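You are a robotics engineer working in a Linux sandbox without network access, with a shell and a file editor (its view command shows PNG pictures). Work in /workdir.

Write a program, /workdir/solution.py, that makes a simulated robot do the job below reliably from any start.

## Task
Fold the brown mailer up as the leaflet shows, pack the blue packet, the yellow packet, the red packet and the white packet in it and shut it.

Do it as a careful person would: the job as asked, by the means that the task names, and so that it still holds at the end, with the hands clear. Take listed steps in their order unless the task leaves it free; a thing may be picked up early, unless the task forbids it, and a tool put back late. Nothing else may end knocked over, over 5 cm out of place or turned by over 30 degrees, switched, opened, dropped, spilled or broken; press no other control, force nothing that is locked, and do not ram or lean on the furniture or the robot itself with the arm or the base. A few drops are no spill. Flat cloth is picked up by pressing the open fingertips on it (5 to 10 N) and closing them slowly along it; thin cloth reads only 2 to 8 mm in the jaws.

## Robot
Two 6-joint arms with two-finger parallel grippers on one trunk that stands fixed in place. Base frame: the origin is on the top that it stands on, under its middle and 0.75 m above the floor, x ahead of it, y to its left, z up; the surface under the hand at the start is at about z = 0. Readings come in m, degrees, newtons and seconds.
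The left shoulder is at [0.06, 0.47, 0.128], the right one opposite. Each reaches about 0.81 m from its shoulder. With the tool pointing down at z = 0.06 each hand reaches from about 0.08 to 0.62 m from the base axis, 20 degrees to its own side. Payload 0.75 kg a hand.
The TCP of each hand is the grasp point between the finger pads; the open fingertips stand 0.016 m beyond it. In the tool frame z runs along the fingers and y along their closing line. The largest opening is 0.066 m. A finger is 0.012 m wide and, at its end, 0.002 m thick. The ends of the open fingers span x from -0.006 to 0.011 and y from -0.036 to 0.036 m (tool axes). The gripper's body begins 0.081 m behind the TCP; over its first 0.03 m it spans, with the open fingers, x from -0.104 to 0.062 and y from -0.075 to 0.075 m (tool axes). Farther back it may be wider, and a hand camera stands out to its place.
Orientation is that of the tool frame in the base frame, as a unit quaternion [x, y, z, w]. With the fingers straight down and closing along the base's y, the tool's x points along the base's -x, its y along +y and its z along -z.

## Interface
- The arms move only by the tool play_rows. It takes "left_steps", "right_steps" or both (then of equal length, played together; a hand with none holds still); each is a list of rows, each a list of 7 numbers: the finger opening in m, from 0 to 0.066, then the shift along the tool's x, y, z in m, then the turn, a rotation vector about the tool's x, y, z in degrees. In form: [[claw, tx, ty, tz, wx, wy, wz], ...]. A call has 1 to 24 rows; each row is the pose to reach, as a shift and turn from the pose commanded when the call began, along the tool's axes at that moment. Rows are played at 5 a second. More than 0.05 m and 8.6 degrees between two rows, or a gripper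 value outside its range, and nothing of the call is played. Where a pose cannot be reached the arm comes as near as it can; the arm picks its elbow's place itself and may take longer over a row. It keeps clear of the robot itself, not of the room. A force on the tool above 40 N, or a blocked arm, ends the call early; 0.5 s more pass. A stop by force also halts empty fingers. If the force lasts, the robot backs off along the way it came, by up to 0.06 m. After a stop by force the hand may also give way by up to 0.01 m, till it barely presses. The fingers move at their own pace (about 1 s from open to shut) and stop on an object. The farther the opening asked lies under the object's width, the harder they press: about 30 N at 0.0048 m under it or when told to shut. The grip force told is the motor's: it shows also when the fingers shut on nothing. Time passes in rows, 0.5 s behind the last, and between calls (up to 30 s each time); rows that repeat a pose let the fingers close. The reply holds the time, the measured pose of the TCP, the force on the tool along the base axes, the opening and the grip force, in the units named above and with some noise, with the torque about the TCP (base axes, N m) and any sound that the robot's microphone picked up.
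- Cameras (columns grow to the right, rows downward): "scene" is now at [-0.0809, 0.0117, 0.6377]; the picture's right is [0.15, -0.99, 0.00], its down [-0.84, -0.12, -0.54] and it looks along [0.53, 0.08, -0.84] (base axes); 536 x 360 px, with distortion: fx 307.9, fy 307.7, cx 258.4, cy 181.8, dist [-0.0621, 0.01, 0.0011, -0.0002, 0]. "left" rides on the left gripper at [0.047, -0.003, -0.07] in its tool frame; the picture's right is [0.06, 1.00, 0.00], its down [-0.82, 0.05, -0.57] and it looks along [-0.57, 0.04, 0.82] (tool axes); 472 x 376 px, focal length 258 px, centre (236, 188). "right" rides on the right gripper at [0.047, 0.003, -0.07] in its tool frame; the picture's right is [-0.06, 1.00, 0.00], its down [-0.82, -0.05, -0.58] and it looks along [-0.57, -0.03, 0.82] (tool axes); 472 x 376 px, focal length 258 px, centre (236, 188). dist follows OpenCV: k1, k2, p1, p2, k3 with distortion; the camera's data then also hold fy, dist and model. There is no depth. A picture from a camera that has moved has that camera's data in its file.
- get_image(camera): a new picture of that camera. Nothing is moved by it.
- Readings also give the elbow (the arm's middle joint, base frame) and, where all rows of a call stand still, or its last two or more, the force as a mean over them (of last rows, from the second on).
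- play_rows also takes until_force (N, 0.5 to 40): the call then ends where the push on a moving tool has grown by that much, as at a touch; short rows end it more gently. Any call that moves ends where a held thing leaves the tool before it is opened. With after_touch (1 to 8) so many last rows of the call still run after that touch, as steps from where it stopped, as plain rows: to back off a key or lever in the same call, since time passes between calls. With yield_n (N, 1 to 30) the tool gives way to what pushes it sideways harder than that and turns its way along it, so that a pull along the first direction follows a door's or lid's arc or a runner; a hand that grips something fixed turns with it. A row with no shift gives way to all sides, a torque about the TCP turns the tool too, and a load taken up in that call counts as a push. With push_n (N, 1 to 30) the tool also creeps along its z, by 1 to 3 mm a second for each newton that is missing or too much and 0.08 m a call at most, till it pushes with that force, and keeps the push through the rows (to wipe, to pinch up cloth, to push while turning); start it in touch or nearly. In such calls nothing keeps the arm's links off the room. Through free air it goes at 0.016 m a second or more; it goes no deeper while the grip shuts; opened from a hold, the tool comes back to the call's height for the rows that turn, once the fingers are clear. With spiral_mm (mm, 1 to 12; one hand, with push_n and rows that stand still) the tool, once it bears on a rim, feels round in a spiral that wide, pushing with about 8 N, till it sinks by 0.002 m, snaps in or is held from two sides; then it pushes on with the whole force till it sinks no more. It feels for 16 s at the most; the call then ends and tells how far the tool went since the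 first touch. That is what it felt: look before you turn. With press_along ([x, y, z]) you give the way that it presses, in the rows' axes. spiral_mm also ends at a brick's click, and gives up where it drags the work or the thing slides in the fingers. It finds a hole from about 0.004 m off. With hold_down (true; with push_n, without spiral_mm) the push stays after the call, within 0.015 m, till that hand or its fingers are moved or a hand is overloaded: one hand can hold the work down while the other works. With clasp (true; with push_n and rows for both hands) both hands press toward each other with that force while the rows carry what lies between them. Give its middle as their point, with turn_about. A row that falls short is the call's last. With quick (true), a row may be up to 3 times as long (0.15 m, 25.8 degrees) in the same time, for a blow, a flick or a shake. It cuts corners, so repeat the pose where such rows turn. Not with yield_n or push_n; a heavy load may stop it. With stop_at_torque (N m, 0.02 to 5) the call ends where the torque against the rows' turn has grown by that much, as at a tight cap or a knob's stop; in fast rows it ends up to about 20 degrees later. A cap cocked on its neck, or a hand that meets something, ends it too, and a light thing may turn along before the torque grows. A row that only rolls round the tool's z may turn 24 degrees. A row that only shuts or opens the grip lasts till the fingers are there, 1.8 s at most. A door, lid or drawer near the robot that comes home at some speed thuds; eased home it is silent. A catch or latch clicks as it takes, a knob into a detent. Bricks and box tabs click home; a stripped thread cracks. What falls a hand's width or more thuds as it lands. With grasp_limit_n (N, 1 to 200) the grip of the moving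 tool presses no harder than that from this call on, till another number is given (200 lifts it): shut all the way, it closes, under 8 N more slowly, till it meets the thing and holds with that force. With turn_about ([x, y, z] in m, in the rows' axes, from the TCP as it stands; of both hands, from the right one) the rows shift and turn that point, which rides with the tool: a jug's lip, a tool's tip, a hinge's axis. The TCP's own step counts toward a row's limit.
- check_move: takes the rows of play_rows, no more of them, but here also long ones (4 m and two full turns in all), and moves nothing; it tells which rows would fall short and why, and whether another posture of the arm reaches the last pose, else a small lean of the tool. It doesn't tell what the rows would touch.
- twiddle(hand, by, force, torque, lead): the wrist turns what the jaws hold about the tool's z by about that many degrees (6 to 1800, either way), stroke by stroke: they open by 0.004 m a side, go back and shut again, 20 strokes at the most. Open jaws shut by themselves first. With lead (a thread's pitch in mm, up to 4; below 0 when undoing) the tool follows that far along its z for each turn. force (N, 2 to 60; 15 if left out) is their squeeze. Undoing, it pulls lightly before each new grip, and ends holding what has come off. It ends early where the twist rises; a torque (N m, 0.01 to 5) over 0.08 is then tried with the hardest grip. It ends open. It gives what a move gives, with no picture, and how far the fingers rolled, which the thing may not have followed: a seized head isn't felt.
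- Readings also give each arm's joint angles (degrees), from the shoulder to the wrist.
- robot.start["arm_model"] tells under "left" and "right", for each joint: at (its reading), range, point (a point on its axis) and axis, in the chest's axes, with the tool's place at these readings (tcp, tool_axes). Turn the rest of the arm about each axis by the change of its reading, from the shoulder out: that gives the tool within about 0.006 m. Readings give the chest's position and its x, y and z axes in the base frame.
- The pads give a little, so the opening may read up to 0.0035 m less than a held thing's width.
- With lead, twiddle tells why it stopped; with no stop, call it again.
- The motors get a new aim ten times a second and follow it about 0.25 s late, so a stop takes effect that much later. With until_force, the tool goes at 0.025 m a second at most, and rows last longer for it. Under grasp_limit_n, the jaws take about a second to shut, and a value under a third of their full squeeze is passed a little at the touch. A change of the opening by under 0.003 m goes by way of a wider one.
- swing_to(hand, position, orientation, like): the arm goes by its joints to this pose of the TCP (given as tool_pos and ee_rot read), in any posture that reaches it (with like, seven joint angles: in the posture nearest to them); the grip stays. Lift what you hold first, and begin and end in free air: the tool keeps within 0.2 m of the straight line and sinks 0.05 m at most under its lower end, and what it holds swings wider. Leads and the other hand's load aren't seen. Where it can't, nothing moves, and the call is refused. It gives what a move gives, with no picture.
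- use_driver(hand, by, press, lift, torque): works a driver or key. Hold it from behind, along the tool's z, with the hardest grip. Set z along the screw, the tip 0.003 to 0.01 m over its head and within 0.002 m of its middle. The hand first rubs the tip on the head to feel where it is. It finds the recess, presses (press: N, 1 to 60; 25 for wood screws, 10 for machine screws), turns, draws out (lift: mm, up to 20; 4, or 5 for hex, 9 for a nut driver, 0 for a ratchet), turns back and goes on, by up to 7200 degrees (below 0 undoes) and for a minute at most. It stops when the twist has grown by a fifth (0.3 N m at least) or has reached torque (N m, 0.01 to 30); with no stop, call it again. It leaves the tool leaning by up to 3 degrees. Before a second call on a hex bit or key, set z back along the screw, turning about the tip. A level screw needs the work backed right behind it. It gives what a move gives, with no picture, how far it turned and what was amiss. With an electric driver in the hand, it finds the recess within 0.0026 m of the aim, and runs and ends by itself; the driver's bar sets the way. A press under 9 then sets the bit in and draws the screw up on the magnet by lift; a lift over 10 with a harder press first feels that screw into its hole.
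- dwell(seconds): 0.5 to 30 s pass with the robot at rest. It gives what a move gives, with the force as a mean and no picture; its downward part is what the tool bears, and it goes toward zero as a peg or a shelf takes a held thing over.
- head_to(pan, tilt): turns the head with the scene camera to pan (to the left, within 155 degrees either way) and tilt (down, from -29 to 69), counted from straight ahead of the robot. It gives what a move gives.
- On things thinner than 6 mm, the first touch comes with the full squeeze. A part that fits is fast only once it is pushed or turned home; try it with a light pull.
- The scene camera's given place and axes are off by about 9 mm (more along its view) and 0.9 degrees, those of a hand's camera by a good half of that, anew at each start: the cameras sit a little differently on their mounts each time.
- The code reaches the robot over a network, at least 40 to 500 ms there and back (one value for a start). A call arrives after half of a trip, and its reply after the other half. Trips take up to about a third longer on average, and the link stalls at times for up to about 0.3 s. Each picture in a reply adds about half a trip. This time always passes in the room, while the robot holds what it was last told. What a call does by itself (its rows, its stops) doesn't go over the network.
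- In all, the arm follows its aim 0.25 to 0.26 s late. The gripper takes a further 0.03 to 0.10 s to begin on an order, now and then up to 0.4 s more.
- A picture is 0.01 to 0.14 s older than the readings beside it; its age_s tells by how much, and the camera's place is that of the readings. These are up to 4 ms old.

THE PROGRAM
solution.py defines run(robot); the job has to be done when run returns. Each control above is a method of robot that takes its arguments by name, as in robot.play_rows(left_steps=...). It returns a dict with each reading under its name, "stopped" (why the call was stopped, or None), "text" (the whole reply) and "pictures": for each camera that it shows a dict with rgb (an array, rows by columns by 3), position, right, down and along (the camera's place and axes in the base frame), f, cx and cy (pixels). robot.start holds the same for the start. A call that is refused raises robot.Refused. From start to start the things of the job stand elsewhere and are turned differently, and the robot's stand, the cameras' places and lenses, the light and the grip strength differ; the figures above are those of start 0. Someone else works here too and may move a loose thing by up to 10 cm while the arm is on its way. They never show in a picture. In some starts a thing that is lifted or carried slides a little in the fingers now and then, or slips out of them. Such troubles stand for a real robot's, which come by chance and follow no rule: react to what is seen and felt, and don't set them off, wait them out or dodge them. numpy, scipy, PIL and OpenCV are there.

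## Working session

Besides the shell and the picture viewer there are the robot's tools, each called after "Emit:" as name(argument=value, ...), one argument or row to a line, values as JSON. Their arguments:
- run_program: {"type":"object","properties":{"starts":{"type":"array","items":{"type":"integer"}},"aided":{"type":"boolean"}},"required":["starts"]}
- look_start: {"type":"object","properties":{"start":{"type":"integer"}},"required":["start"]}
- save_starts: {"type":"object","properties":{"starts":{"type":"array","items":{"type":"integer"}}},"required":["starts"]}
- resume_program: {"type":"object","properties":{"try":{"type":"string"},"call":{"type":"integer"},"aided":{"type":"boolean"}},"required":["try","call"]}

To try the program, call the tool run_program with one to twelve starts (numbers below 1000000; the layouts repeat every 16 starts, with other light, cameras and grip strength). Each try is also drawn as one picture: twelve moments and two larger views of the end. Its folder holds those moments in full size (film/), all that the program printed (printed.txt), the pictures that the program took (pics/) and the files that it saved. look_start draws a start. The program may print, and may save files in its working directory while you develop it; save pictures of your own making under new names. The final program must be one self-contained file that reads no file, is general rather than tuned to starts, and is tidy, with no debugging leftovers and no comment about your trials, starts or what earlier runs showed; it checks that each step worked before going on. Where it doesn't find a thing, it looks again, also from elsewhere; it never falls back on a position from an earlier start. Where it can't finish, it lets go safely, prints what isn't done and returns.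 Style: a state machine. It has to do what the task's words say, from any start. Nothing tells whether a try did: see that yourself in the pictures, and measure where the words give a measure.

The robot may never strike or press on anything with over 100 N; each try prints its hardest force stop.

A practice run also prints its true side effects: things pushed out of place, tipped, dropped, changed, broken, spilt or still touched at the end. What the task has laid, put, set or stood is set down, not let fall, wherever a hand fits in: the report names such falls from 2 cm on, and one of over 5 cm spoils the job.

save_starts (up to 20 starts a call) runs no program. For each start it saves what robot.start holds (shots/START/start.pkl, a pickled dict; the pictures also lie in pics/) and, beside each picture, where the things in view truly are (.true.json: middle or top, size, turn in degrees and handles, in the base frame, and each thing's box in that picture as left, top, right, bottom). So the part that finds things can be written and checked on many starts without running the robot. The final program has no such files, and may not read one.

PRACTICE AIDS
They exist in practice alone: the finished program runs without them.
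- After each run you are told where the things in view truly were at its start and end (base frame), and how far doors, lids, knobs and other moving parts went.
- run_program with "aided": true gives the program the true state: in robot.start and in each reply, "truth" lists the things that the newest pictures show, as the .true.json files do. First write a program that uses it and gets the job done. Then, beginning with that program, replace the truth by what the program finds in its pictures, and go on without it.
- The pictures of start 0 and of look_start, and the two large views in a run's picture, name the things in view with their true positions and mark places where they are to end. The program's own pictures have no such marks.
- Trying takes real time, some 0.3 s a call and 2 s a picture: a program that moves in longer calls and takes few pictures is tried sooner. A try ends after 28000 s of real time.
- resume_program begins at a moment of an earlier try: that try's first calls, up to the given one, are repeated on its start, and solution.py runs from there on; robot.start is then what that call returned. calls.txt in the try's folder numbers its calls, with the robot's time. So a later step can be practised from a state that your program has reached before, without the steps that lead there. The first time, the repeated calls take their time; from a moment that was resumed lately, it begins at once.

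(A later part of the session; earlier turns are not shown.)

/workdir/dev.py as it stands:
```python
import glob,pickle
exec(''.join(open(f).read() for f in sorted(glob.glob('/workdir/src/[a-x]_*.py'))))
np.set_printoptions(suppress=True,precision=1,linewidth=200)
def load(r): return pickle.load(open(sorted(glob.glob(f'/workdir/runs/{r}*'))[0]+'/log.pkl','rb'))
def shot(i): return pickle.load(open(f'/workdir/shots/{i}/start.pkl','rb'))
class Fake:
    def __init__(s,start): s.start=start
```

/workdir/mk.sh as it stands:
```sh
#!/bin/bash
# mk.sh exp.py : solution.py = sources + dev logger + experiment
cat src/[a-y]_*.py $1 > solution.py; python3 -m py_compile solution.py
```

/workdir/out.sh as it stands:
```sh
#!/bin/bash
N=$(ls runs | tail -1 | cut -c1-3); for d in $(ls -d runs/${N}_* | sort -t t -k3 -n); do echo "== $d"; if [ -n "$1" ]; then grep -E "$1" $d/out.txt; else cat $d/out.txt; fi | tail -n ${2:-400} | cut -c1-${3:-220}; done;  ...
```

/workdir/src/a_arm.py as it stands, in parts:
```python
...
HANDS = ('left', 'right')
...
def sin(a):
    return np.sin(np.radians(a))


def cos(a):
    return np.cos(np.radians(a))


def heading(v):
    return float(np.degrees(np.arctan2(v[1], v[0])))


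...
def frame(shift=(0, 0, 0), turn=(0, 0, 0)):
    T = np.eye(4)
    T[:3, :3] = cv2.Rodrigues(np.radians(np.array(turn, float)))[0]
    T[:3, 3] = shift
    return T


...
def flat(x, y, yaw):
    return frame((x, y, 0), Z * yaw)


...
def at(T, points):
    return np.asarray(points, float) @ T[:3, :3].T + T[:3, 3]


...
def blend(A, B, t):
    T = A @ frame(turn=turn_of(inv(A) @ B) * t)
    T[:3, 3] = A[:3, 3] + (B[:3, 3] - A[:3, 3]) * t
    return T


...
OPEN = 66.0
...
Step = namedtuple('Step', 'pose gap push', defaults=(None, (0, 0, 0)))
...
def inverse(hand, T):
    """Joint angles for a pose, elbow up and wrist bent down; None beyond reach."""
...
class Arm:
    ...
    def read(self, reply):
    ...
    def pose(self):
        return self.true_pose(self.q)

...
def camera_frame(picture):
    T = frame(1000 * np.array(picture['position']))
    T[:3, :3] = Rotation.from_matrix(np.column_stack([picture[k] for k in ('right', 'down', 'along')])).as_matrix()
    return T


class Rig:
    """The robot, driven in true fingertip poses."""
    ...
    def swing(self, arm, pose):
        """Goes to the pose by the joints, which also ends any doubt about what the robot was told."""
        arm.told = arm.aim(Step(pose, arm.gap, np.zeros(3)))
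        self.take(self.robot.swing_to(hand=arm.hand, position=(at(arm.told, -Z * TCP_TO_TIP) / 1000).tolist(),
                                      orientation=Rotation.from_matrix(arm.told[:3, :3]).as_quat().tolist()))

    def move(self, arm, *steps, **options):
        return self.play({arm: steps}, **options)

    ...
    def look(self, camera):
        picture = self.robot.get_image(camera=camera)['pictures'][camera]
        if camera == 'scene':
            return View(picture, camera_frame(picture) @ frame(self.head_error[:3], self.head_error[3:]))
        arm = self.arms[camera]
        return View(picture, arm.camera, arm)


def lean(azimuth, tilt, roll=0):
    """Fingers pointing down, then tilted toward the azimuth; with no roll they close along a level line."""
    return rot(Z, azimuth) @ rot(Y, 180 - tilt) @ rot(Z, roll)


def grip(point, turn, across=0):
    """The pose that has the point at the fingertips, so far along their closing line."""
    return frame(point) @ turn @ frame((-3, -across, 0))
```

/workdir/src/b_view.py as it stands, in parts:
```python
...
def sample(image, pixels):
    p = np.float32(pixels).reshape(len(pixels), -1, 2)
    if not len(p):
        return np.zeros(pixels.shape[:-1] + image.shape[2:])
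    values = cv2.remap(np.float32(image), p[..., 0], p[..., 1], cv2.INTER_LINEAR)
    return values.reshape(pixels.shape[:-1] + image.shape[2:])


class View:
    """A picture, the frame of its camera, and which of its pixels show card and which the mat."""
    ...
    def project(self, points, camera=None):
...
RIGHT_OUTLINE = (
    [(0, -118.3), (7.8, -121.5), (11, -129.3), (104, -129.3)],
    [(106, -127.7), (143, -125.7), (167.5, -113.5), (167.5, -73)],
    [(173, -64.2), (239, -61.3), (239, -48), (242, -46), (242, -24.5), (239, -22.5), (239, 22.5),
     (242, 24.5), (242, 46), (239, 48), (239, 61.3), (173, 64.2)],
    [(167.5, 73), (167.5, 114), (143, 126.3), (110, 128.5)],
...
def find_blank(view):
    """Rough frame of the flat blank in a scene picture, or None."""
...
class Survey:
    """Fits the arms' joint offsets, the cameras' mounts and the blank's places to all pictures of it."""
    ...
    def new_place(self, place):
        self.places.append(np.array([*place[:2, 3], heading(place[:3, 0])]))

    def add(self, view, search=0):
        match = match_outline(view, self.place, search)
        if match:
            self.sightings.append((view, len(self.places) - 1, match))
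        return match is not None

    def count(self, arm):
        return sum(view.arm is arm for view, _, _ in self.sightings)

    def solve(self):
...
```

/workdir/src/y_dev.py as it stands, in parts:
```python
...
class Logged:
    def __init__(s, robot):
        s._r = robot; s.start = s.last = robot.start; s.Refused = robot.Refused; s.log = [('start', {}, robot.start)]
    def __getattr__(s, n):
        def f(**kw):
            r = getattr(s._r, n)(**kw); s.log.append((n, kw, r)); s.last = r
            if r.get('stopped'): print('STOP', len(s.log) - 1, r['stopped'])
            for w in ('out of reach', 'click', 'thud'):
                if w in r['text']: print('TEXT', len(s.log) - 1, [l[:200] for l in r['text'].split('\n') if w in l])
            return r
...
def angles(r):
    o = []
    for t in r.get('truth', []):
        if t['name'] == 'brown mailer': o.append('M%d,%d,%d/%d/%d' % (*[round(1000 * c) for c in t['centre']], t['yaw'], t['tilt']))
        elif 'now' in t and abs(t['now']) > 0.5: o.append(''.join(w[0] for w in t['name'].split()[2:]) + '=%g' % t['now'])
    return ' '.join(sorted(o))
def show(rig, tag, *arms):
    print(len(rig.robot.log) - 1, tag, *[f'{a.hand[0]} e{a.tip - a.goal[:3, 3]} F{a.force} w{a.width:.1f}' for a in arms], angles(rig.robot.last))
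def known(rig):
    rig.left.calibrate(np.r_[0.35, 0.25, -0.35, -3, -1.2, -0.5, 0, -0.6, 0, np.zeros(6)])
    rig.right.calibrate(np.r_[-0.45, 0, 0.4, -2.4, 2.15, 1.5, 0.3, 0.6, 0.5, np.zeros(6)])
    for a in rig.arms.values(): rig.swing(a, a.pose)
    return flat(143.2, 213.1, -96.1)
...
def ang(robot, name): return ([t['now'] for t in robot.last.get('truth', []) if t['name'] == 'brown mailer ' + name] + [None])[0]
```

Emit:
run_program(
  starts=[0,16],
  aided=true,
)

```text
start 0: the program ran to its end; ended at 164 s after 137 calls; force stops 1, the hardest at 40 N; side effects: sample box lid is still touched; picture: runs/013_start0/film.png
truly, at the start (base frame, m): brown mailer middle [0.141, 0.218, 0.002], turned -96.0 degrees; blue packet middle [0.536, 0.188, 0.008], turned -158.0 degrees; brown mailer inside top [0.145, 0.217, 0.003], turned -96.0 degrees; yellow packet middle [0.277, -0.032, 0.008], turned -87.0 degrees; red packet middle [0.482, 0.345, 0.008], turned 49.0 degrees; white packet middle [0.112, -0.126, 0.008], turned -33.0 degrees; leaflet middle [0.494, -0.56, 0.133], turned -90.0 degrees; large grey hook middle [0.301, -0.376, 0.005], turned -10.0 degrees; brown mailer left back ear middle [0.251, 0.342, 0.002], turned to 0.0 degrees (shut 90.0, open 0.0); brown mailer left lid wing middle [0.348, 0.319, 0.002], turned to 0.0 degrees (shut 90.0, open 0.0); brown mailer left wall top middle [0.158, 0.392, 0.002], turned to 0.0 degrees (shut 90.0, open 0.0); brown mailer left outer wall middle [0.155, 0.357, 0.002], turned to 0.0 degrees (shut 90.0, open 0.0); brown mailer left inner wall middle [0.162, 0.426, 0.002], turned to 0.0 degrees (shut 90.0, open 0.0); white neck cover middle [0.275, -0.26, 0.007], turned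 -78.0 degrees; brown mailer back wall middle [0.239, 0.208, 0.002], turned to -0.0 degrees (shut 90.0, open 0.0); brown mailer lid middle [0.335, 0.199, 0.002], turned to -0.0 degrees (shut 90.0, open 0.0)
truly, at the end (base frame, m): brown mailer middle [0.14, 0.208, 0.002], turned -96.0 degrees; blue packet middle [0.536, 0.188, 0.008], turned -158.0 degrees; brown mailer inside top [0.144, 0.208, 0.003], turned -96.0 degrees; yellow packet middle [0.277, -0.032, 0.008], turned -87.0 degrees; red packet middle [0.482, 0.345, 0.008], turned 49.0 degrees; white packet middle [0.112, -0.126, 0.008], turned -33.0 degrees; brown mailer right lid wing middle [0.323, 0.068, 0.002], turned to 0.5 degrees (shut 90.0, open 0.0); brown mailer left lid wing middle [0.347, 0.308, 0.002], turned to 0.0 degrees (shut 90.0, open 0.0); brown mailer lid middle [0.333, 0.188, 0.002], turned to 0.0 degrees (shut 90.0, open 0.0); brown mailer tuck flap middle [0.425, 0.179, 0.002], turned to 0.1 degrees (shut 90.0, open 0.0); brown mailer right back ear middle [0.222, 0.064, 0.002], turned to 0.3 degrees (shut 90.0, open 0.0); brown mailer back wall middle [0.237, 0.198, 0.002], turned to -0.0 degrees (shut 90.0, open 0.0); brown mailer left back ear middle [0.25, 0.332, 0.002], turned to -0.0 degrees (shut 90.0, open 0.0); brown mailer right outer wall middle [0.126, 0.069, 0.002], turned to 0.1 degrees (shut 90.0, open 0.0); brown mailer left outer wall middle [0.154, 0.347, 0.002], turned to 0.0 degrees (shut 90.0, open 0.0); brown mailer left wall top middle [0.157, 0.382, 0.002], turned to -0.0 degrees (shut 90.0, open 0.0)
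truly, parts that move: brown mailer left back ear turns from 90 (shut) to 0 (open) degrees: 0 at the start, 0 to 0 on the way, -0 at the end; brown mailer left lid wing turns from 90 (shut) to 0 (open) degrees: 0 at the start, -0.1 to 11.5 on the way, 0 at the end; brown mailer left wall top turns from 90 (shut) to 0 (open) degrees: 0 at the start, 0 to 0 on the way, -0 at the end; brown mailer left outer wall turns from 90 (shut) to 0 (open) degrees: 0 at the start, 0 to 0 on the way, 0 at the end; brown mailer left inner wall turns from 90 (shut) to 0 (open) degrees: 0 at the start, 0 to 0 on the way, 0 at the end; brown mailer back wall turns from 90 (shut) to 0 (open) degrees: -0 at the start, -0.1 to -0 on the way, -0 at the end; brown mailer lid turns from 90 (shut) to 0 (open) degrees: -0 at the start, -0 to 0.1 on the way, 0 at the end; brown mailer right lid wing turns from 90 (shut) to 0 (open) degrees: 0 at the start, 0 to 0.6 on the way, 0.5 at the end

start 16: the program ran to its end; ended at 122 s after 31 calls; force stops 0; side effects: sample box lid is still touched; picture: runs/013_start16/film.png
truly, at the start (base frame, m): brown mailer middle [0.141, 0.218, 0.002], turned -96.0 degrees; blue packet middle [0.536, 0.188, 0.008], turned -158.0 degrees; brown mailer inside top [0.145, 0.217, 0.003], turned -96.0 degrees; yellow packet middle [0.277, -0.032, 0.008], turned -87.0 degrees; red packet middle [0.482, 0.345, 0.008], turned 49.0 degrees; white packet middle [0.112, -0.126, 0.008], turned -33.0 degrees; leaflet middle [0.494, -0.56, 0.133], turned -90.0 degrees; large grey hook middle [0.301, -0.376, 0.005], turned -10.0 degrees; teal dryer arm middle [0.475, 0.548, 0.008], turned -173.0 degrees; brown mailer left lid wing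 middle [0.348, 0.319, 0.002], turned to 0.0 degrees (shut 90.0, open 0.0); brown mailer left back ear middle [0.251, 0.342, 0.002], turned to 0.0 degrees (shut 90.0, open 0.0); white neck cover middle [0.275, -0.26, 0.007], turned -78.0 degrees; brown mailer left inner wall middle [0.162, 0.426, 0.002], turned to 0.0 degrees (shut 90.0, open 0.0); black grip pad middle [0.195, -0.305, 0.004], turned -105.0 degrees; brown mailer left wall top middle [0.158, 0.392, 0.002], turned to 0.0 degrees (shut 90.0, open 0.0); white hanger frame middle [0.157, -0.56, 0.01], turned -90.0 degrees
truly, at the end (base frame, m): brown mailer middle [0.142, 0.217, 0.002], turned -96.0 degrees; blue packet middle [0.536, 0.188, 0.008], turned -158.0 degrees; brown mailer inside top [0.146, 0.217, 0.003], turned -96.0 degrees; yellow packet middle [0.277, -0.032, 0.008], turned -87.0 degrees; red packet middle [0.482, 0.345, 0.008], turned 49.0 degrees; white packet middle [0.112, -0.126, 0.008], turned -33.0 degrees; brown mailer left lid wing middle [0.346, 0.296, 0.025], turned to 86.7 degrees (shut 90.0, open 0.0); brown mailer right lid wing middle [0.325, 0.078, 0.002], turned to 0.4 degrees (shut 90.0, open 0.0); brown mailer lid middle [0.335, 0.198, 0.001], turned to 0.0 degrees (shut 90.0, open 0.0); brown mailer right back ear middle [0.225, 0.074, 0.002], turned to 0.3 degrees (shut 90.0, open 0.0); brown mailer left back ear middle [0.251, 0.342, 0.002], turned to -0.0 degrees (shut 90.0, open 0.0); brown mailer tuck flap middle [0.427, 0.189, 0.002], turned to 0.2 degrees (shut 90.0, open 0.0); brown mailer back wall middle [0.239, 0.208, 0.002], turned to -0.1 degrees (shut 90.0, open 0.0); brown mailer right outer wall middle [0.128, 0.078, 0.002], turned to 0.1 degrees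 (shut 90.0, open 0.0); brown mailer left outer wall middle [0.155, 0.357, 0.002], turned to -0.0 degrees (shut 90.0, open 0.0); brown mailer right wall top middle [0.124, 0.043, 0.002], turned to -0.0 degrees (shut 90.0, open 0.0)
truly, parts that move: brown mailer left lid wing turns from 90 (shut) to 0 (open) degrees: 0 at the start, -0.1 to 167.5 on the way, 86.7 at the end; brown mailer left back ear turns from 90 (shut) to 0 (open) degrees: 0 at the start, 0 to 0 on the way, -0 at the end; brown mailer left inner wall turns from 90 (shut) to 0 (open) degrees: 0 at the start, 0 to 0 on the way, 0 at the end; brown mailer left wall top turns from 90 (shut) to 0 (open) degrees: 0 at the start, 0 to 0 on the way, 0 at the end; brown mailer right lid wing turns from 90 (shut) to 0 (open) degrees: 0 at the start, 0 to 0.4 on the way, 0.4 at the end; brown mailer lid turns from 90 (shut) to 0 (open) degrees: -0 at the start, -0 to -0 on the way, 0 at the end; brown mailer right back ear turns from 90 (shut) to 0 (open) degrees: 0 at the start, 0 to 0.3 on the way, 0.3 at the end; brown mailer tuck flap turns from 90 (shut) to 0 (open) degrees: -0 at the start, -0 to 0.2 on the way, 0.2 at the end
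```

```bash
cd /workdir; ./out.sh | sed 's/,2\/-96\/0//'
```

```text
== runs/013_start0
4 hold r e[-2.7 -0.3  2.3] F[ 0.1 -1.8 32. ] w0.0 M141,218

tilt 8 roll -90 gap 66 z0 -0.5 |6: -3.8,-0.1 OK0.1 |6: 0.2,0.0 OK0.1 |10: -0.2,0.1 OK0.1 |10: 0.1,0.1 OK0.2 |14: 0.3,-0.1 OK0.2 |14: 0.1,0.1 OK-0.0
tilt 15 roll -90 gap 66 z0 -0.3 |6: -3.0,0.2 x |6: 0.2,0.3 x |10: 0.2,0.4 OK0.0 |10: 0.0,0.3 OK-0.3 |14: 0.1,0.3 OK-0.2 |14: 0.3,0.2 OK-0.2
tilt 30 roll -90 gap 66 z0 0.4 |6: -4.2,0.4 x |6: -2.9,0.2 x |10: -2.0,0.5 x |10: -0.1,0.4 x |14: 0.0,0.2 x |14: -0.1,0.2 OK0.0
tilt 45 roll -90 gap 66 z0 1.0 |6: -0.5,0.5 OK-0.0 |6: -0.3,0.1 OK-0.2 |10: -0.2,0.3 OK-0.2 |10: -0.4,0.5 OK-0.2STOP 75 stopped in row 5 (left hand): the force on the tool passed its limit at 40 N (the readings are from 
 |14: -0.3,0.5 x |14: 23.9,5.8 x
tilt 25 roll -90 gap 0 z0 1.4 |6: 11.7,1.2 x |6: 10.9,3.5 x |10: 12.7,1.4 x |10: 18.1,2.2 x |14: 25.2,3.0 x |14: 26.2,3.9 x
tilt 15 roll 0 gap 0 z0 1.4 |6: 10.4,0.9 x |6: 10.2,3.5 x |10: 16.5,1.4 x |10: 17.9,3.4 x |14: 17.0,1.4 x |14: 25.6,4.0 xTEXT 119 ['left hand out of reach, approached as far as the arm can: row 14 (row 14: joint 6 at its

tilt 15 roll 180 gap 0 z0 29.5TEXT 120 ['left hand out of reach, approached as far as the arm can: row 1 (row 1: joint 6 at its end (1 is at the shoulder); short by 0.002 m and 5.0 degrees)']
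TEXT 121 ['left hand out of reach, approached as far as the arm can: row 1 (row 1: joint 6 at its end (1 is at the shoulder); short by 0.008 m and 5.0 degrees)']
 |6: -7.3,0.1 xTEXT 122 ['left hand out of reach, approached as far as the arm can: row 1 (row 1: joint 6 at its end (1 is at the shoulder); short by 0.002 m and 5.0 degrees)']
TEXT 123 ['left hand out of reach, approached as far as the arm can: row 1 (row 1: joint 6 at its end (1 is at the shoulder); short by 0.002 m and 5.0 degrees)']
TEXT 124 ['left hand out of reach, approached as far as the arm can: row 1 (row 1: joint 6 at its end (1 is at the shoulder); short by 0.006 m and 5.0 degrees)']
 |6: -2.5,3.6 xTEXT 125 ['left hand out of reach, approached as far as the arm can: row 1 (row 1: joint 6 at its end (1 is at the shoulder); short by 0.002 m and 5.0 degrees)']
TEXT 126 ['left hand out of reach, approached as far as the arm can: row 1 (row 1: joint 6 at its end (1 is at the shoulder); short by 0.003 m and 5.0 degrees)']
TEXT 127 ['left hand out of reach, approached as far as the arm can: row 1 (row 1: joint 6 at its end (1 is at the shoulder); short by 0.006 m and 5.0 degrees)']
 |10: 2.0,6.4 xTEXT 128 ['left hand out of reach, approached as far as the arm can: row 1 (row 1: joint 6 at its end (1 is at the shoulder); short by 0.002 m and 5.0 degrees)']
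TEXT 129 ['left hand out of reach, approached as far as the arm can: row 1 (row 1: joint 6 at its end (1 is at the shoulder); short by 0.003 m and 5.0 degrees)']
TEXT 130 ['left hand out of reach, approached as far as the arm can: row 1 (row 1: joint 6 at its end (1 is at the shoulder); short by 0.007 m and 5.0 degrees)']
 |10: 4.7,8.0 xTEXT 131 ['left hand out of reach, approached as far as the arm can: row 1 (row 1: joint 6 at its end (1 is at the shoulder); short by 0.002 m and 5.0 degrees)']
TEXT 132 ['left hand out of reach, approached as far as the arm can: row 1 (row 1: joint 6 at its end (1 is at the shoulder); short by 0.003 m and 5.0 degrees)']
TEXT 133 ['left hand out of reach, approached as far as the arm can: row 1 (row 1: joint 6 at its end (1 is at the shoulder); short by 0.006 m and 5.0 degrees)']
 |14: 7.7,10.2 xTEXT 134 ['left hand out of reach, approached as far as the arm can: row 1 (row 1: joint 6 at its end (1 is at the shoulder); short by 0.003 m and 5.0 degrees)']
TEXT 135 ['left hand out of reach, approached as far as the arm can: row 1 (row 1: joint 6 at its end (1 is at the shoulder); short by 0.003 m and 5.0 degrees)']
TEXT 136 ['left hand out of reach, approached as far as the arm can: row 1 (row 1: joint 6 at its end (1 is at the shoulder); short by 0.006 m and 5.0 degrees)']
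 |14: 12.1,11.3 xTEXT 137 ['left hand out of reach, approached as far as the arm can: row 1 (row 1: joint 6 at its end (1 is at the shoulder); short by 0.003 m and 5.0 degrees)']
== runs/013_start16
4 hold r e[-1.5  1.9  2.3] F[ 3.1  4.5 25.6] w0.0 M141,218
6 push l e[ 0.2 -0.8  1.2] F[-5.5 17.1  7.8] w66.1 M141,218
7 a10 l e[-0.1 -0.1 -0.9] F[ 1.1 14.3 -8.7] w66.0 M142,218 llw=9.4
8 a20 l e[-0.5 -0.6 -1. ] F[ 1.6 13.  -6.2] w66.0 M142,218 llw=19.9
9 a30 l e[-0.4 -0.4 -1.3] F[ 1.5 13.1 -3.8] w66.0 M142,218 llw=29.9
10 a40 l e[-11.4 -19.5  -1.6] F[-2.8  1.7 -5. ] w66.0 M142,218 llw=11.8
11 a50 l e[-11.4 -14.4  -4.7] F[ 0.3  0.9 -8.3] w66.0 M142,218 llw=11.8
13 off M142,218 llw=11.8
14 under l e[ 1.4  9.1 -2.2] F[-10.9   9.4   1. ] w66.0 M142,218 llw=11.4
70 [-0.2  3.3 -6.9] [68.3, 41.8] 41.1
90 [-6.   6.2  1.2] [83.3, 43.8] 43.0
120 [-7.6  7.   2.5] [115.8, 58.3] 58.2
150 [-5.9  6.5  2.5] [146.7, 75.3] 75.3
170 [ 3.4 -0.8  5.6] [167.5, 86.8] 86.8
30 dwell M142,217 llw=86.7
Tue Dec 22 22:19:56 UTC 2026
```

```bash
cd /workdir
python3 - <<'E'
s=open('src/y_dev.py').read()
s=s.replace("s.log = [('start', {}, robot.start)]\n","""s.log = [('start', {}, robot.start)]; s.said = 0
        if 'left' not in s.start.get('pictures', {}) or 'left_tool_pos' not in s.start:
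            s.start = dict(robot.dwell(seconds=0.5)); s.start['pictures'] = {c: robot.get_image(camera=c)['pictures'][c] for c in ('left', 'right', 'scene')}
""")
s=s.replace("if w in r['text']: print(","if w in r['text'] and n != 'check_move' and s.said < 8: s.said += w == 'out of reach'; print(")
open('src/y_dev.py','w').write(s)
E
cat > ex/e3.py <<'E'
def main(robot):
    rig = Rig(robot); B = known(rig); L, R = rig.left, rig.right
    rig.move(R, Step(None, 0, (0, 0, -18))); show(rig, 'hold', R)
    G = lean(-96.1, 0, -90)
    P = lambda x, z: grip(at(B, (x, 211, z)), G)
    A = lambda a, r=45, o=4: P(-96.8 - r * cos(a) + o * sin(a), 1.5 + r * sin(a) + o * cos(a))
    rig.move(L, frame(Z * 70) @ L.pose, Step(P(-70, 90), 0), P(-70, 45)); show(rig, 'in')
    for a in (80, 70, 55, 40, 20, 0):
        rig.move(L, *[A(b) for b in list(range(110, a, -10)) + [a]]); o = [ang(robot, 'left lid wing')]; F = L.force
        rig.move(L, *[A(b) for b in range(a, 111, 10)]); print(a, F, o, ang(robot, 'left lid wing'))
E
./mk.sh ex/e3.py
```

```text
(no output)
```

Emit:
resume_program(
  try="013_start16",
  call=30,
  aided=true,
)

```text
start 16: the program ran to its end; ended at 155 s after 20 calls; force stops 0; side effects: sample box lid is still touched; picture: runs/014_start16/film.png
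truly, at the start (base frame, m): brown mailer middle [0.141, 0.218, 0.002], turned -96.0 degrees; blue packet middle [0.536, 0.188, 0.008], turned -158.0 degrees; brown mailer inside top [0.145, 0.217, 0.003], turned -96.0 degrees; yellow packet middle [0.277, -0.032, 0.008], turned -87.0 degrees; red packet middle [0.482, 0.345, 0.008], turned 49.0 degrees; white packet middle [0.112, -0.126, 0.008], turned -33.0 degrees; leaflet middle [0.494, -0.56, 0.133], turned -90.0 degrees; large grey hook middle [0.301, -0.376, 0.005], turned -10.0 degrees; teal dryer arm middle [0.475, 0.548, 0.008], turned -173.0 degrees; brown mailer left lid wing middle [0.348, 0.319, 0.002], turned to 0.0 degrees (shut 90.0, open 0.0); brown mailer left back ear middle [0.251, 0.342, 0.002], turned to 0.0 degrees (shut 90.0, open 0.0); white neck cover middle [0.275, -0.26, 0.007], turned -78.0 degrees; brown mailer left inner wall middle [0.162, 0.426, 0.002], turned to 0.0 degrees (shut 90.0, open 0.0); black grip pad middle [0.195, -0.305, 0.004], turned -105.0 degrees; brown mailer left wall top middle [0.158, 0.392, 0.002], turned to 0.0 degrees (shut 90.0, open 0.0); white hanger frame middle [0.157, -0.56, 0.01], turned -90.0 degrees
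truly, at the end (base frame, m): brown mailer middle [0.141, 0.217, 0.002], turned -96.0 degrees; blue packet middle [0.536, 0.188, 0.008], turned -158.0 degrees; brown mailer inside top [0.145, 0.217, 0.003], turned -96.0 degrees; yellow packet middle [0.277, -0.032, 0.008], turned -87.0 degrees; red packet middle [0.482, 0.345, 0.008], turned 49.0 degrees; white packet middle [0.112, -0.126, 0.008], turned -33.0 degrees; brown mailer right lid wing middle [0.325, 0.078, 0.002], turned to 0.4 degrees (shut 90.0, open 0.0); brown mailer left lid wing middle [0.348, 0.314, 0.015], turned to 33.7 degrees (shut 90.0, open 0.0); brown mailer lid middle [0.335, 0.198, 0.002], turned to 0.0 degrees (shut 90.0, open 0.0); brown mailer right back ear middle [0.224, 0.074, 0.002], turned to 0.3 degrees (shut 90.0, open 0.0); brown mailer tuck flap middle [0.427, 0.189, 0.002], turned to 0.2 degrees (shut 90.0, open 0.0); brown mailer back wall middle [0.239, 0.208, 0.002], turned to -0.0 degrees (shut 90.0, open 0.0); brown mailer left back ear middle [0.251, 0.342, 0.002], turned to -0.0 degrees (shut 90.0, open 0.0); brown mailer right outer wall middle [0.128, 0.078, 0.002], turned to 0.1 degrees (shut 90.0, open 0.0); brown mailer right wall top middle [0.124, 0.043, 0.002], turned to -0.0 degrees (shut 90.0, open 0.0); brown mailer left outer wall middle [0.155, 0.357, 0.002], turned to -0.0 degrees (shut 90.0, open 0.0)
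truly, parts that move: brown mailer left lid wing turns from 90 (shut) to 0 (open) degrees: 0 at the start, -0.1 to 167.5 on the way, 33.7 at the end; brown mailer left back ear turns from 90 (shut) to 0 (open) degrees: 0 at the start, 0 to 0 on the way, -0 at the end; brown mailer left inner wall turns from 90 (shut) to 0 (open) degrees: 0 at the start, 0 to 0 on the way, 0 at the end; brown mailer left wall top turns from 90 (shut) to 0 (open) degrees: 0 at the start, 0 to 0 on the way, -0 at the end; brown mailer right lid wing turns from 90 (shut) to 0 (open) degrees: 0 at the start, 0 to 0.4 on the way, 0.4 at the end; brown mailer lid turns from 90 (shut) to 0 (open) degrees: -0 at the start, -0 to -0 on the way, 0 at the end; brown mailer right back ear turns from 90 (shut) to 0 (open) degrees: 0 at the start, 0 to 0.3 on the way, 0.3 at the end; brown mailer tuck flap turns from 90 (shut) to 0 (open) degrees: -0 at the start, -0 to 0.2 on the way, 0.2 at the end
```

```bash
cd /workdir; ./out.sh
```

```text
== runs/014_start16
3 hold r e[ 0.3 -0.1  0.6] F[ 2.4  4.2 13.3] w0.0 M142,217,2/-96/0 llw=86.7
4 in M142,217,2/-96/0 llw=86.7
80 [ 8.4 -5.6 -2.1] [80.7] 80.4
70 [10.4 -7.  -1.8] [72.2] 72.2
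55 [ 9.7 -5.8 -1.5] [58.5] 67.4
40 [ 1.9 -0.8  5.2] [42.4] 67.2
20 [ 2.4 -1.9  4.3] [23.1] 53.9
0 [ 1.3 -1.2  5.4] [3.0] 33.7
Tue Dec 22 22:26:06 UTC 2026
```

```bash
cd /workdir
cat > an9.py <<'E'
exec(open('dev.py').read())
import json
S=0.3; ims=[]
def px(p): return np.int32(np.stack([(800-p[...,1])*S,(700-p[...,0])*S],-1))
right=np.vstack(RIGHT_OUTLINE); poly=np.vstack([right,right[::-1]*[-1,1]]); poly=np.c_[poly,np.zeros(len(poly))]
for i in range(16):
    d=shot(i); p=d['pictures']['scene']; v=View(p,camera_frame(p))
    yy,xx=np.meshgrid(800-np.arange(360)/S,700-np.arange(260)/S); im=np.uint8(sample(v.rgb,v.project(np.stack([xx,yy,0*xx],-1)))).copy()
    T={}
    for f in glob.glob(f'shots/{i}/pics/*.true.json'):
        for t in json.load(open(f))['things']:
            if 'size' in t and 'centre' in t: T[t['name']+str(t['centre'])]=t
    for t in T.values():
        F=flat(t['centre'][0]*1000,t['centre'][1]*1000,t['yaw']); a,b=np.array(t['size'][:2])*500
        cv2.polylines(im,[px(at(F,poly if t['name']=='brown mailer' else [(a,b,0),(-a,b,0),(-a,-b,0),(a,-b,0)]))],True,(255,0,255))
    cv2.polylines(im,[px(at(flat(175,150,-52),poly))],True,(255,255,0))
    cv2.polylines(im,[px(at(flat(235,70,-90),poly[poly[:,1]<70]))],True,(0,255,255))
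    cv2.putText(im,str(i),(5,20),0,.6,(255,255,0)); ims.append(im)
cv2.imwrite('v/m.png',np.vstack([np.hstack(ims[k:k+4]) for k in range(0,16,4)])[...,::-1])
E
python3 an9.py
```

```text
(no output)
```

View /workdir/v/m.png

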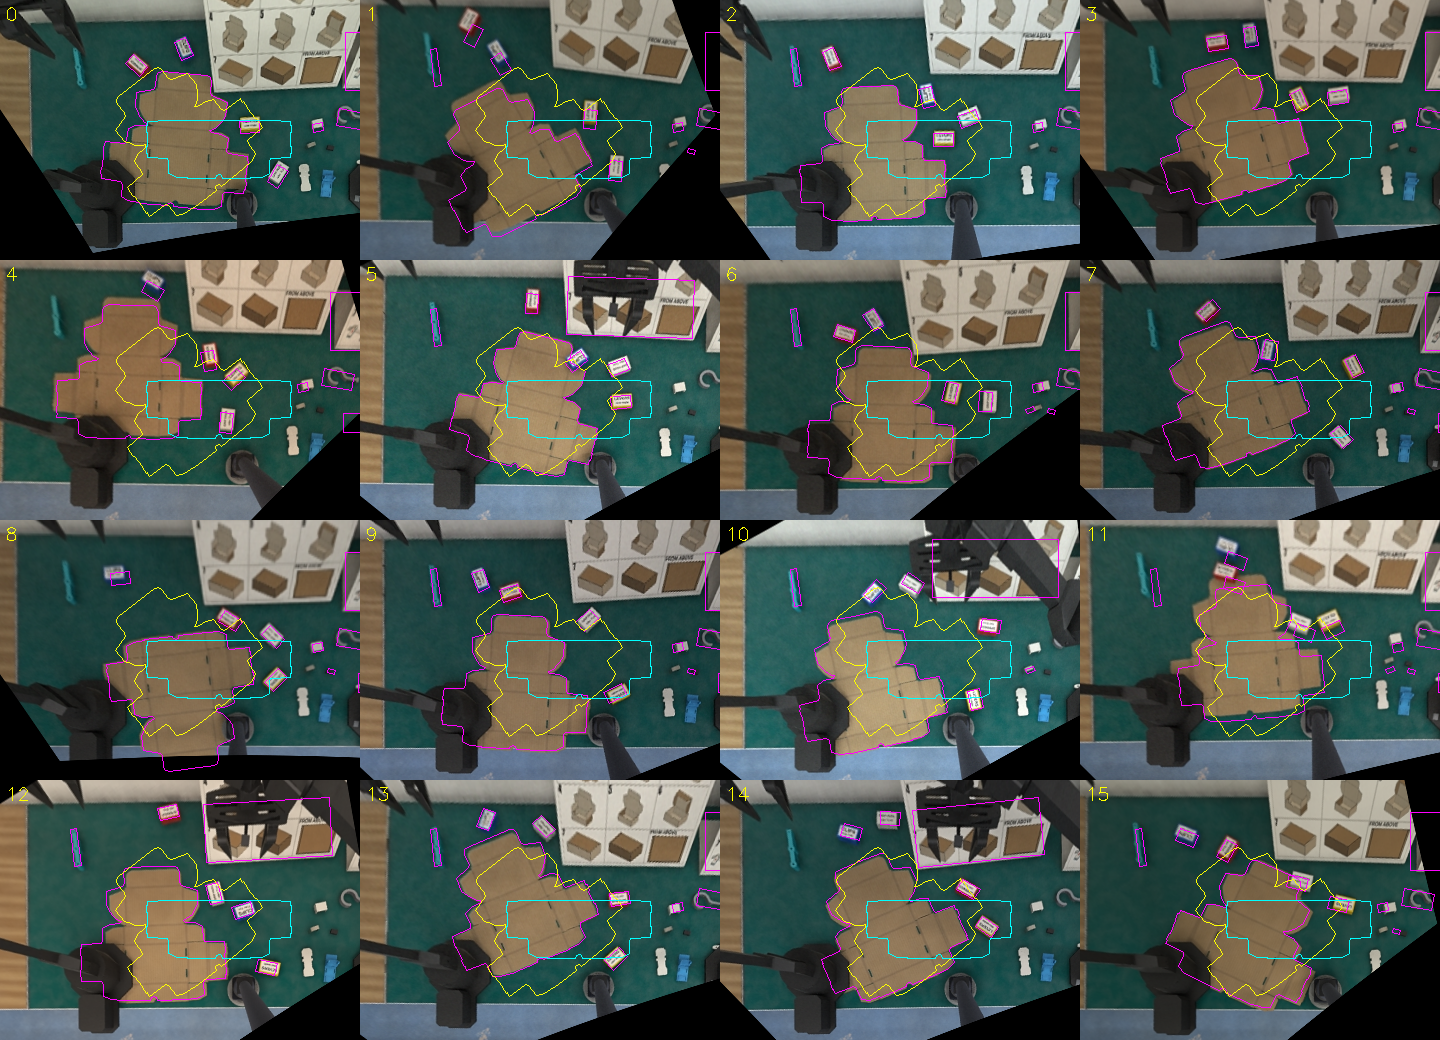

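```bash
cd /workdir; cat > an10.py <<'E'
exec(open('dev.py').read())
import json
rows={}
for f in sorted(glob.glob('shots/*/pics/*.true.json')):
    im=cv2.imread(f.replace('.true.json','.png'))
    for t in json.load(open(f))['things']:
        if 'packet' in t['name']:
            l,tp,r,b=t['box']; cx,cy=(l+r)//2,(tp+b)//2; s=int(max(r-l,b-tp)*.7)
            if cx-s<0 or cy-s<0 or cx+s>im.shape[1] or cy+s>im.shape[0]: continue
            rows.setdefault((t['name'],'scene' in f),[]).append(cv2.resize(im[cy-s:cy+s,cx-s:cx+s],(100,100),interpolation=cv2.INTER_CUBIC))
cv2.imwrite('v/m.png',np.vstack([np.hstack((v+[0*v[0]]*14)[:14]) for k,v in sorted(rows.items())]))
E
python3 an10.py
```

```text
Traceback (most recent call last):
  File "/workdir/an10.py", line 8, in <module>
    l,tp,r,b=t['box']; cx,cy=(l+r)//2,(tp+b)//2; s=int(max(r-l,b-tp)*.7)
             ~^^^^^^^
KeyError: 'box'
```

View /workdir/v/m.png

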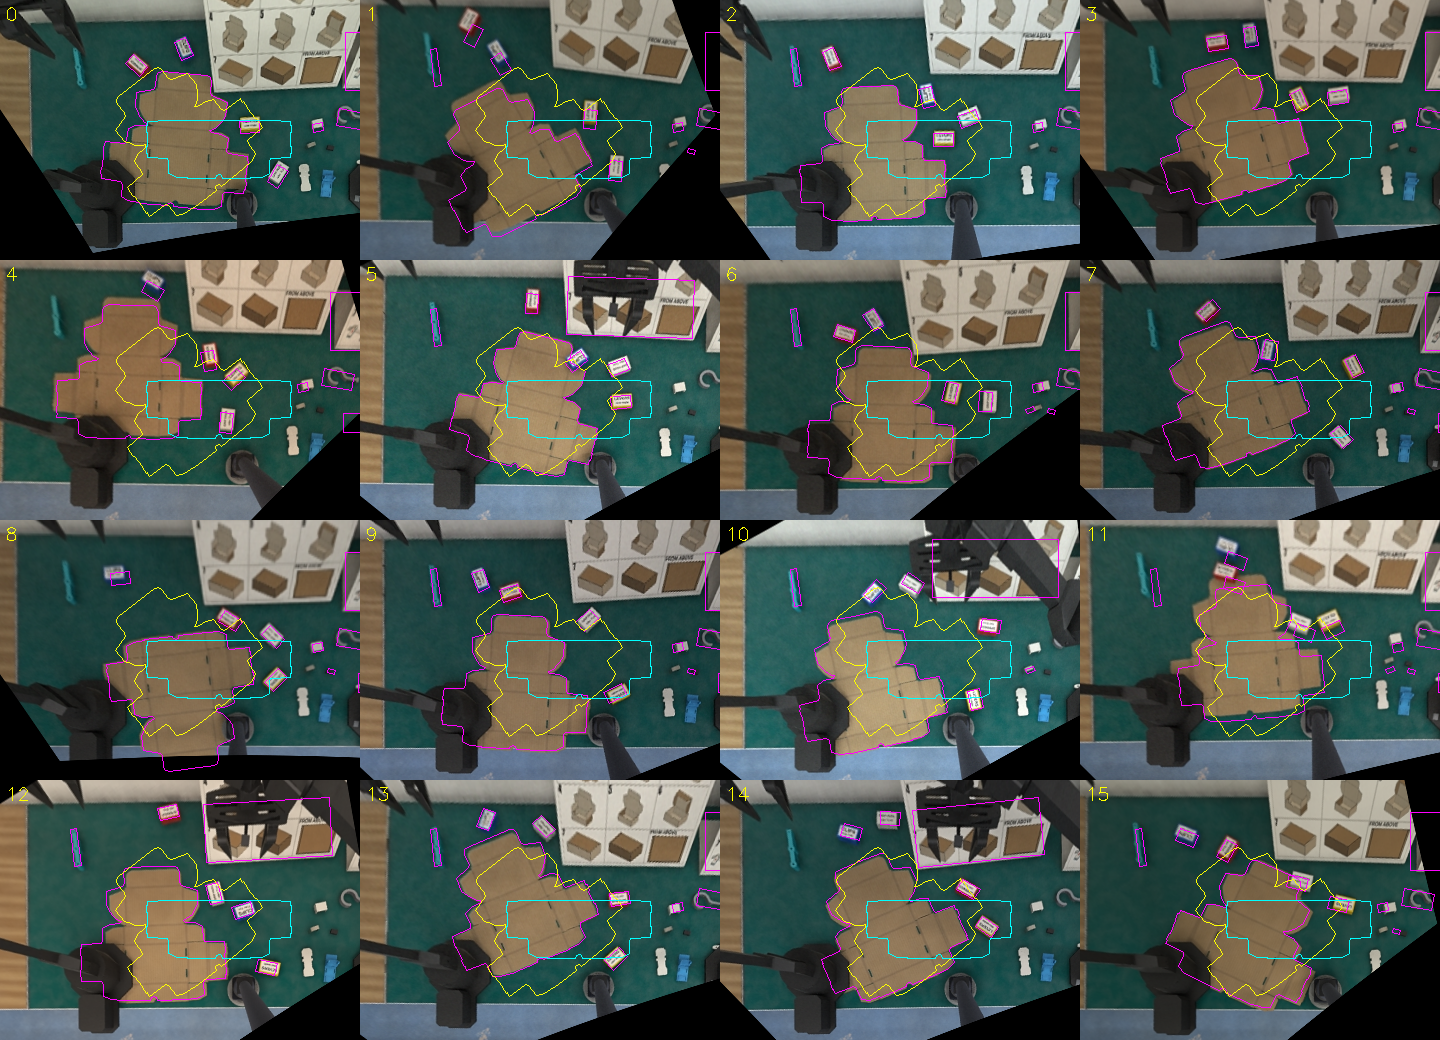

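```bash
cd /workdir; cat > src/c_moves.py <<'E'


# ---------------------------------------------------------------- plain moves

SPREAD_PLACE = flat(175, 150, -52)   # where the flat blank fits between the arms' feet and the leaflet
BOX_PLACE = flat(235, 70, -90)       # where both hands reach it
REST = {'left': grip((290, 430, 200), lean(-20, 0)), 'right': grip((260, -250, 200), lean(45, 0))}
SURVEY_POSES = {
    'left': [((240, 330, 170), -60, 0, 0), ((290, 280, 130), -130, 14, -30), ((330, 230, 150), 180, 12, -25),
             ((250, 150, 110), -60, 22, -45), ((230, 230, 140), 40, 14, 0), ((200, 300, 100), -10, 18, 0)],
    'right': [((230, -20, 170), 75, 22, 0), ((260, 50, 120), 105, 20, -35), ((190, 20, 90), 70, 5, -35),
              ((250, -10, 110), 45, 18, 45), ((220, 110, 110), 75, 35, 15)]}


def raised(pose, height):
    return frame(Z * height) @ pose


def above(pose, level):
    return raised(pose, max(level - pose[2, 3], 0))


def survey_arms(rig, survey, hands=HANDS):
    """Calibrates the arms by pictures of the flat blank from several sides."""
    for hand in hands:
        arm, views = rig.arms[hand], []
        for point, *turn in SURVEY_POSES[hand]:
            rig.move(arm, grip(point, lean(*turn)), speed=220, twist=8)
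            views.append(rig.look(hand))
            if survey.add(views[-1], 60 if survey.count(arm) < 2 else 0) and survey.count(arm) < 4:
                survey.solve()
        rig.move(arm, REST[hand], speed=220, twist=8)
    return survey.solve()


def press(rig, arm, pose, force, gap=OPEN, level=60):
    """Sets the fingertips down at the pose and leaves them pressing there."""
    rig.move(arm, above(arm.goal, level), Step(above(pose, level), gap), raised(pose, 8), speed=200)
    rig.move(arm, pose, Step(None, None, -Z * force), speed=40)


def drag(rig, arm, source, target, hold, force=12):
    """Slides the blank from one place to another under the open fingertips."""
    press(rig, arm, source @ hold, force)
    rig.move(arm, *[Step(blend(source, target, t) @ hold, None, -Z * force) for t in np.linspace(0, 1, 9)[1:]], speed=50, twist=3)
    rig.move(arm, Step(None))
    rig.move(arm, raised(arm.pose, 40))
E
cat >> src/y_dev.py <<'E'
def true_thing(robot, name):
    for n, kw, r in robot.log[::-1]:
        for t in r.get('truth', []):
            if t['name'] == name: return flat(1000 * t['centre'][0], 1000 * t['centre'][1], t['yaw'])
def xyz(T): return np.r_[T[:2, 3], heading(T[:3, 0])]
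E
cat > ex/e4.py <<'E'
def main(robot):
    rig = Rig(robot); L, R = rig.left, rig.right; S = Survey(rig)
    for a in (L, R): rig.swing(a, REST[a.hand])
    robot.head_to(pan=25, tilt=60)
    v = rig.look('scene'); S.new_place(find_blank(v)); S.add(v); S.solve()
    print(survey_arms(rig, S), S.count(L), S.count(R), S.places, angles(robot.last)); print(L.offsets, R.offsets)
    goal = flat(200, 230, -55)
    for force in (6, 14):
        hold = grip((0, 20, 3), lean(20, 0))
        drag(rig, L, S.place, goal, hold, force); show(rig, 'dragged', L)
        rig.move(L, REST['left'], speed=220)
        v = rig.look('scene'); S.new_place(find_blank(v)); S.add(v); S.solve(); print(S.places[-1], angles(robot.last))
    print(survey_arms(rig, S), S.count(L), S.count(R), S.places, angles(robot.last)); print(L.offsets, R.offsets)
E
./mk.sh ex/e4.py; python3 - <<'E'
exec(open('/workdir/dev.py').read())
for h in HANDS:
    for p,*t in SURVEY_POSES[h]: print(h,inverse(h,grip(p,lean(*t))))
E
```

```text
left [-38.2 -23.8 121.6  -0.   82.2  21.8]
left [-30.2  -7.6 115.8 -14.3  74.8  74. ]
left [-37.7   7.8  92.9  -7.3  88.9 118.1]
left [-58.7  -7.6 121.7  -0.7  43.9 -43.3]
left [ -64.    -8.6  114.8   13.9   77.6 -107.5]
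left [-64.1 -30.8 142.3  17.   58.8 -61.7]
right [68.2  9.2 89.2  2.9 59.8 -7.8]
right [ 64.3  30.1  66.5  13.9  68.6 -79.1]
right [ 75.5  28.7  72.3  -0.5  74.  -29.4]
right [70.5 17.8 87.6 -9.  58.6 74.2]
right [74.4 27.4 77.8  0.6 39.8 14.1]
```

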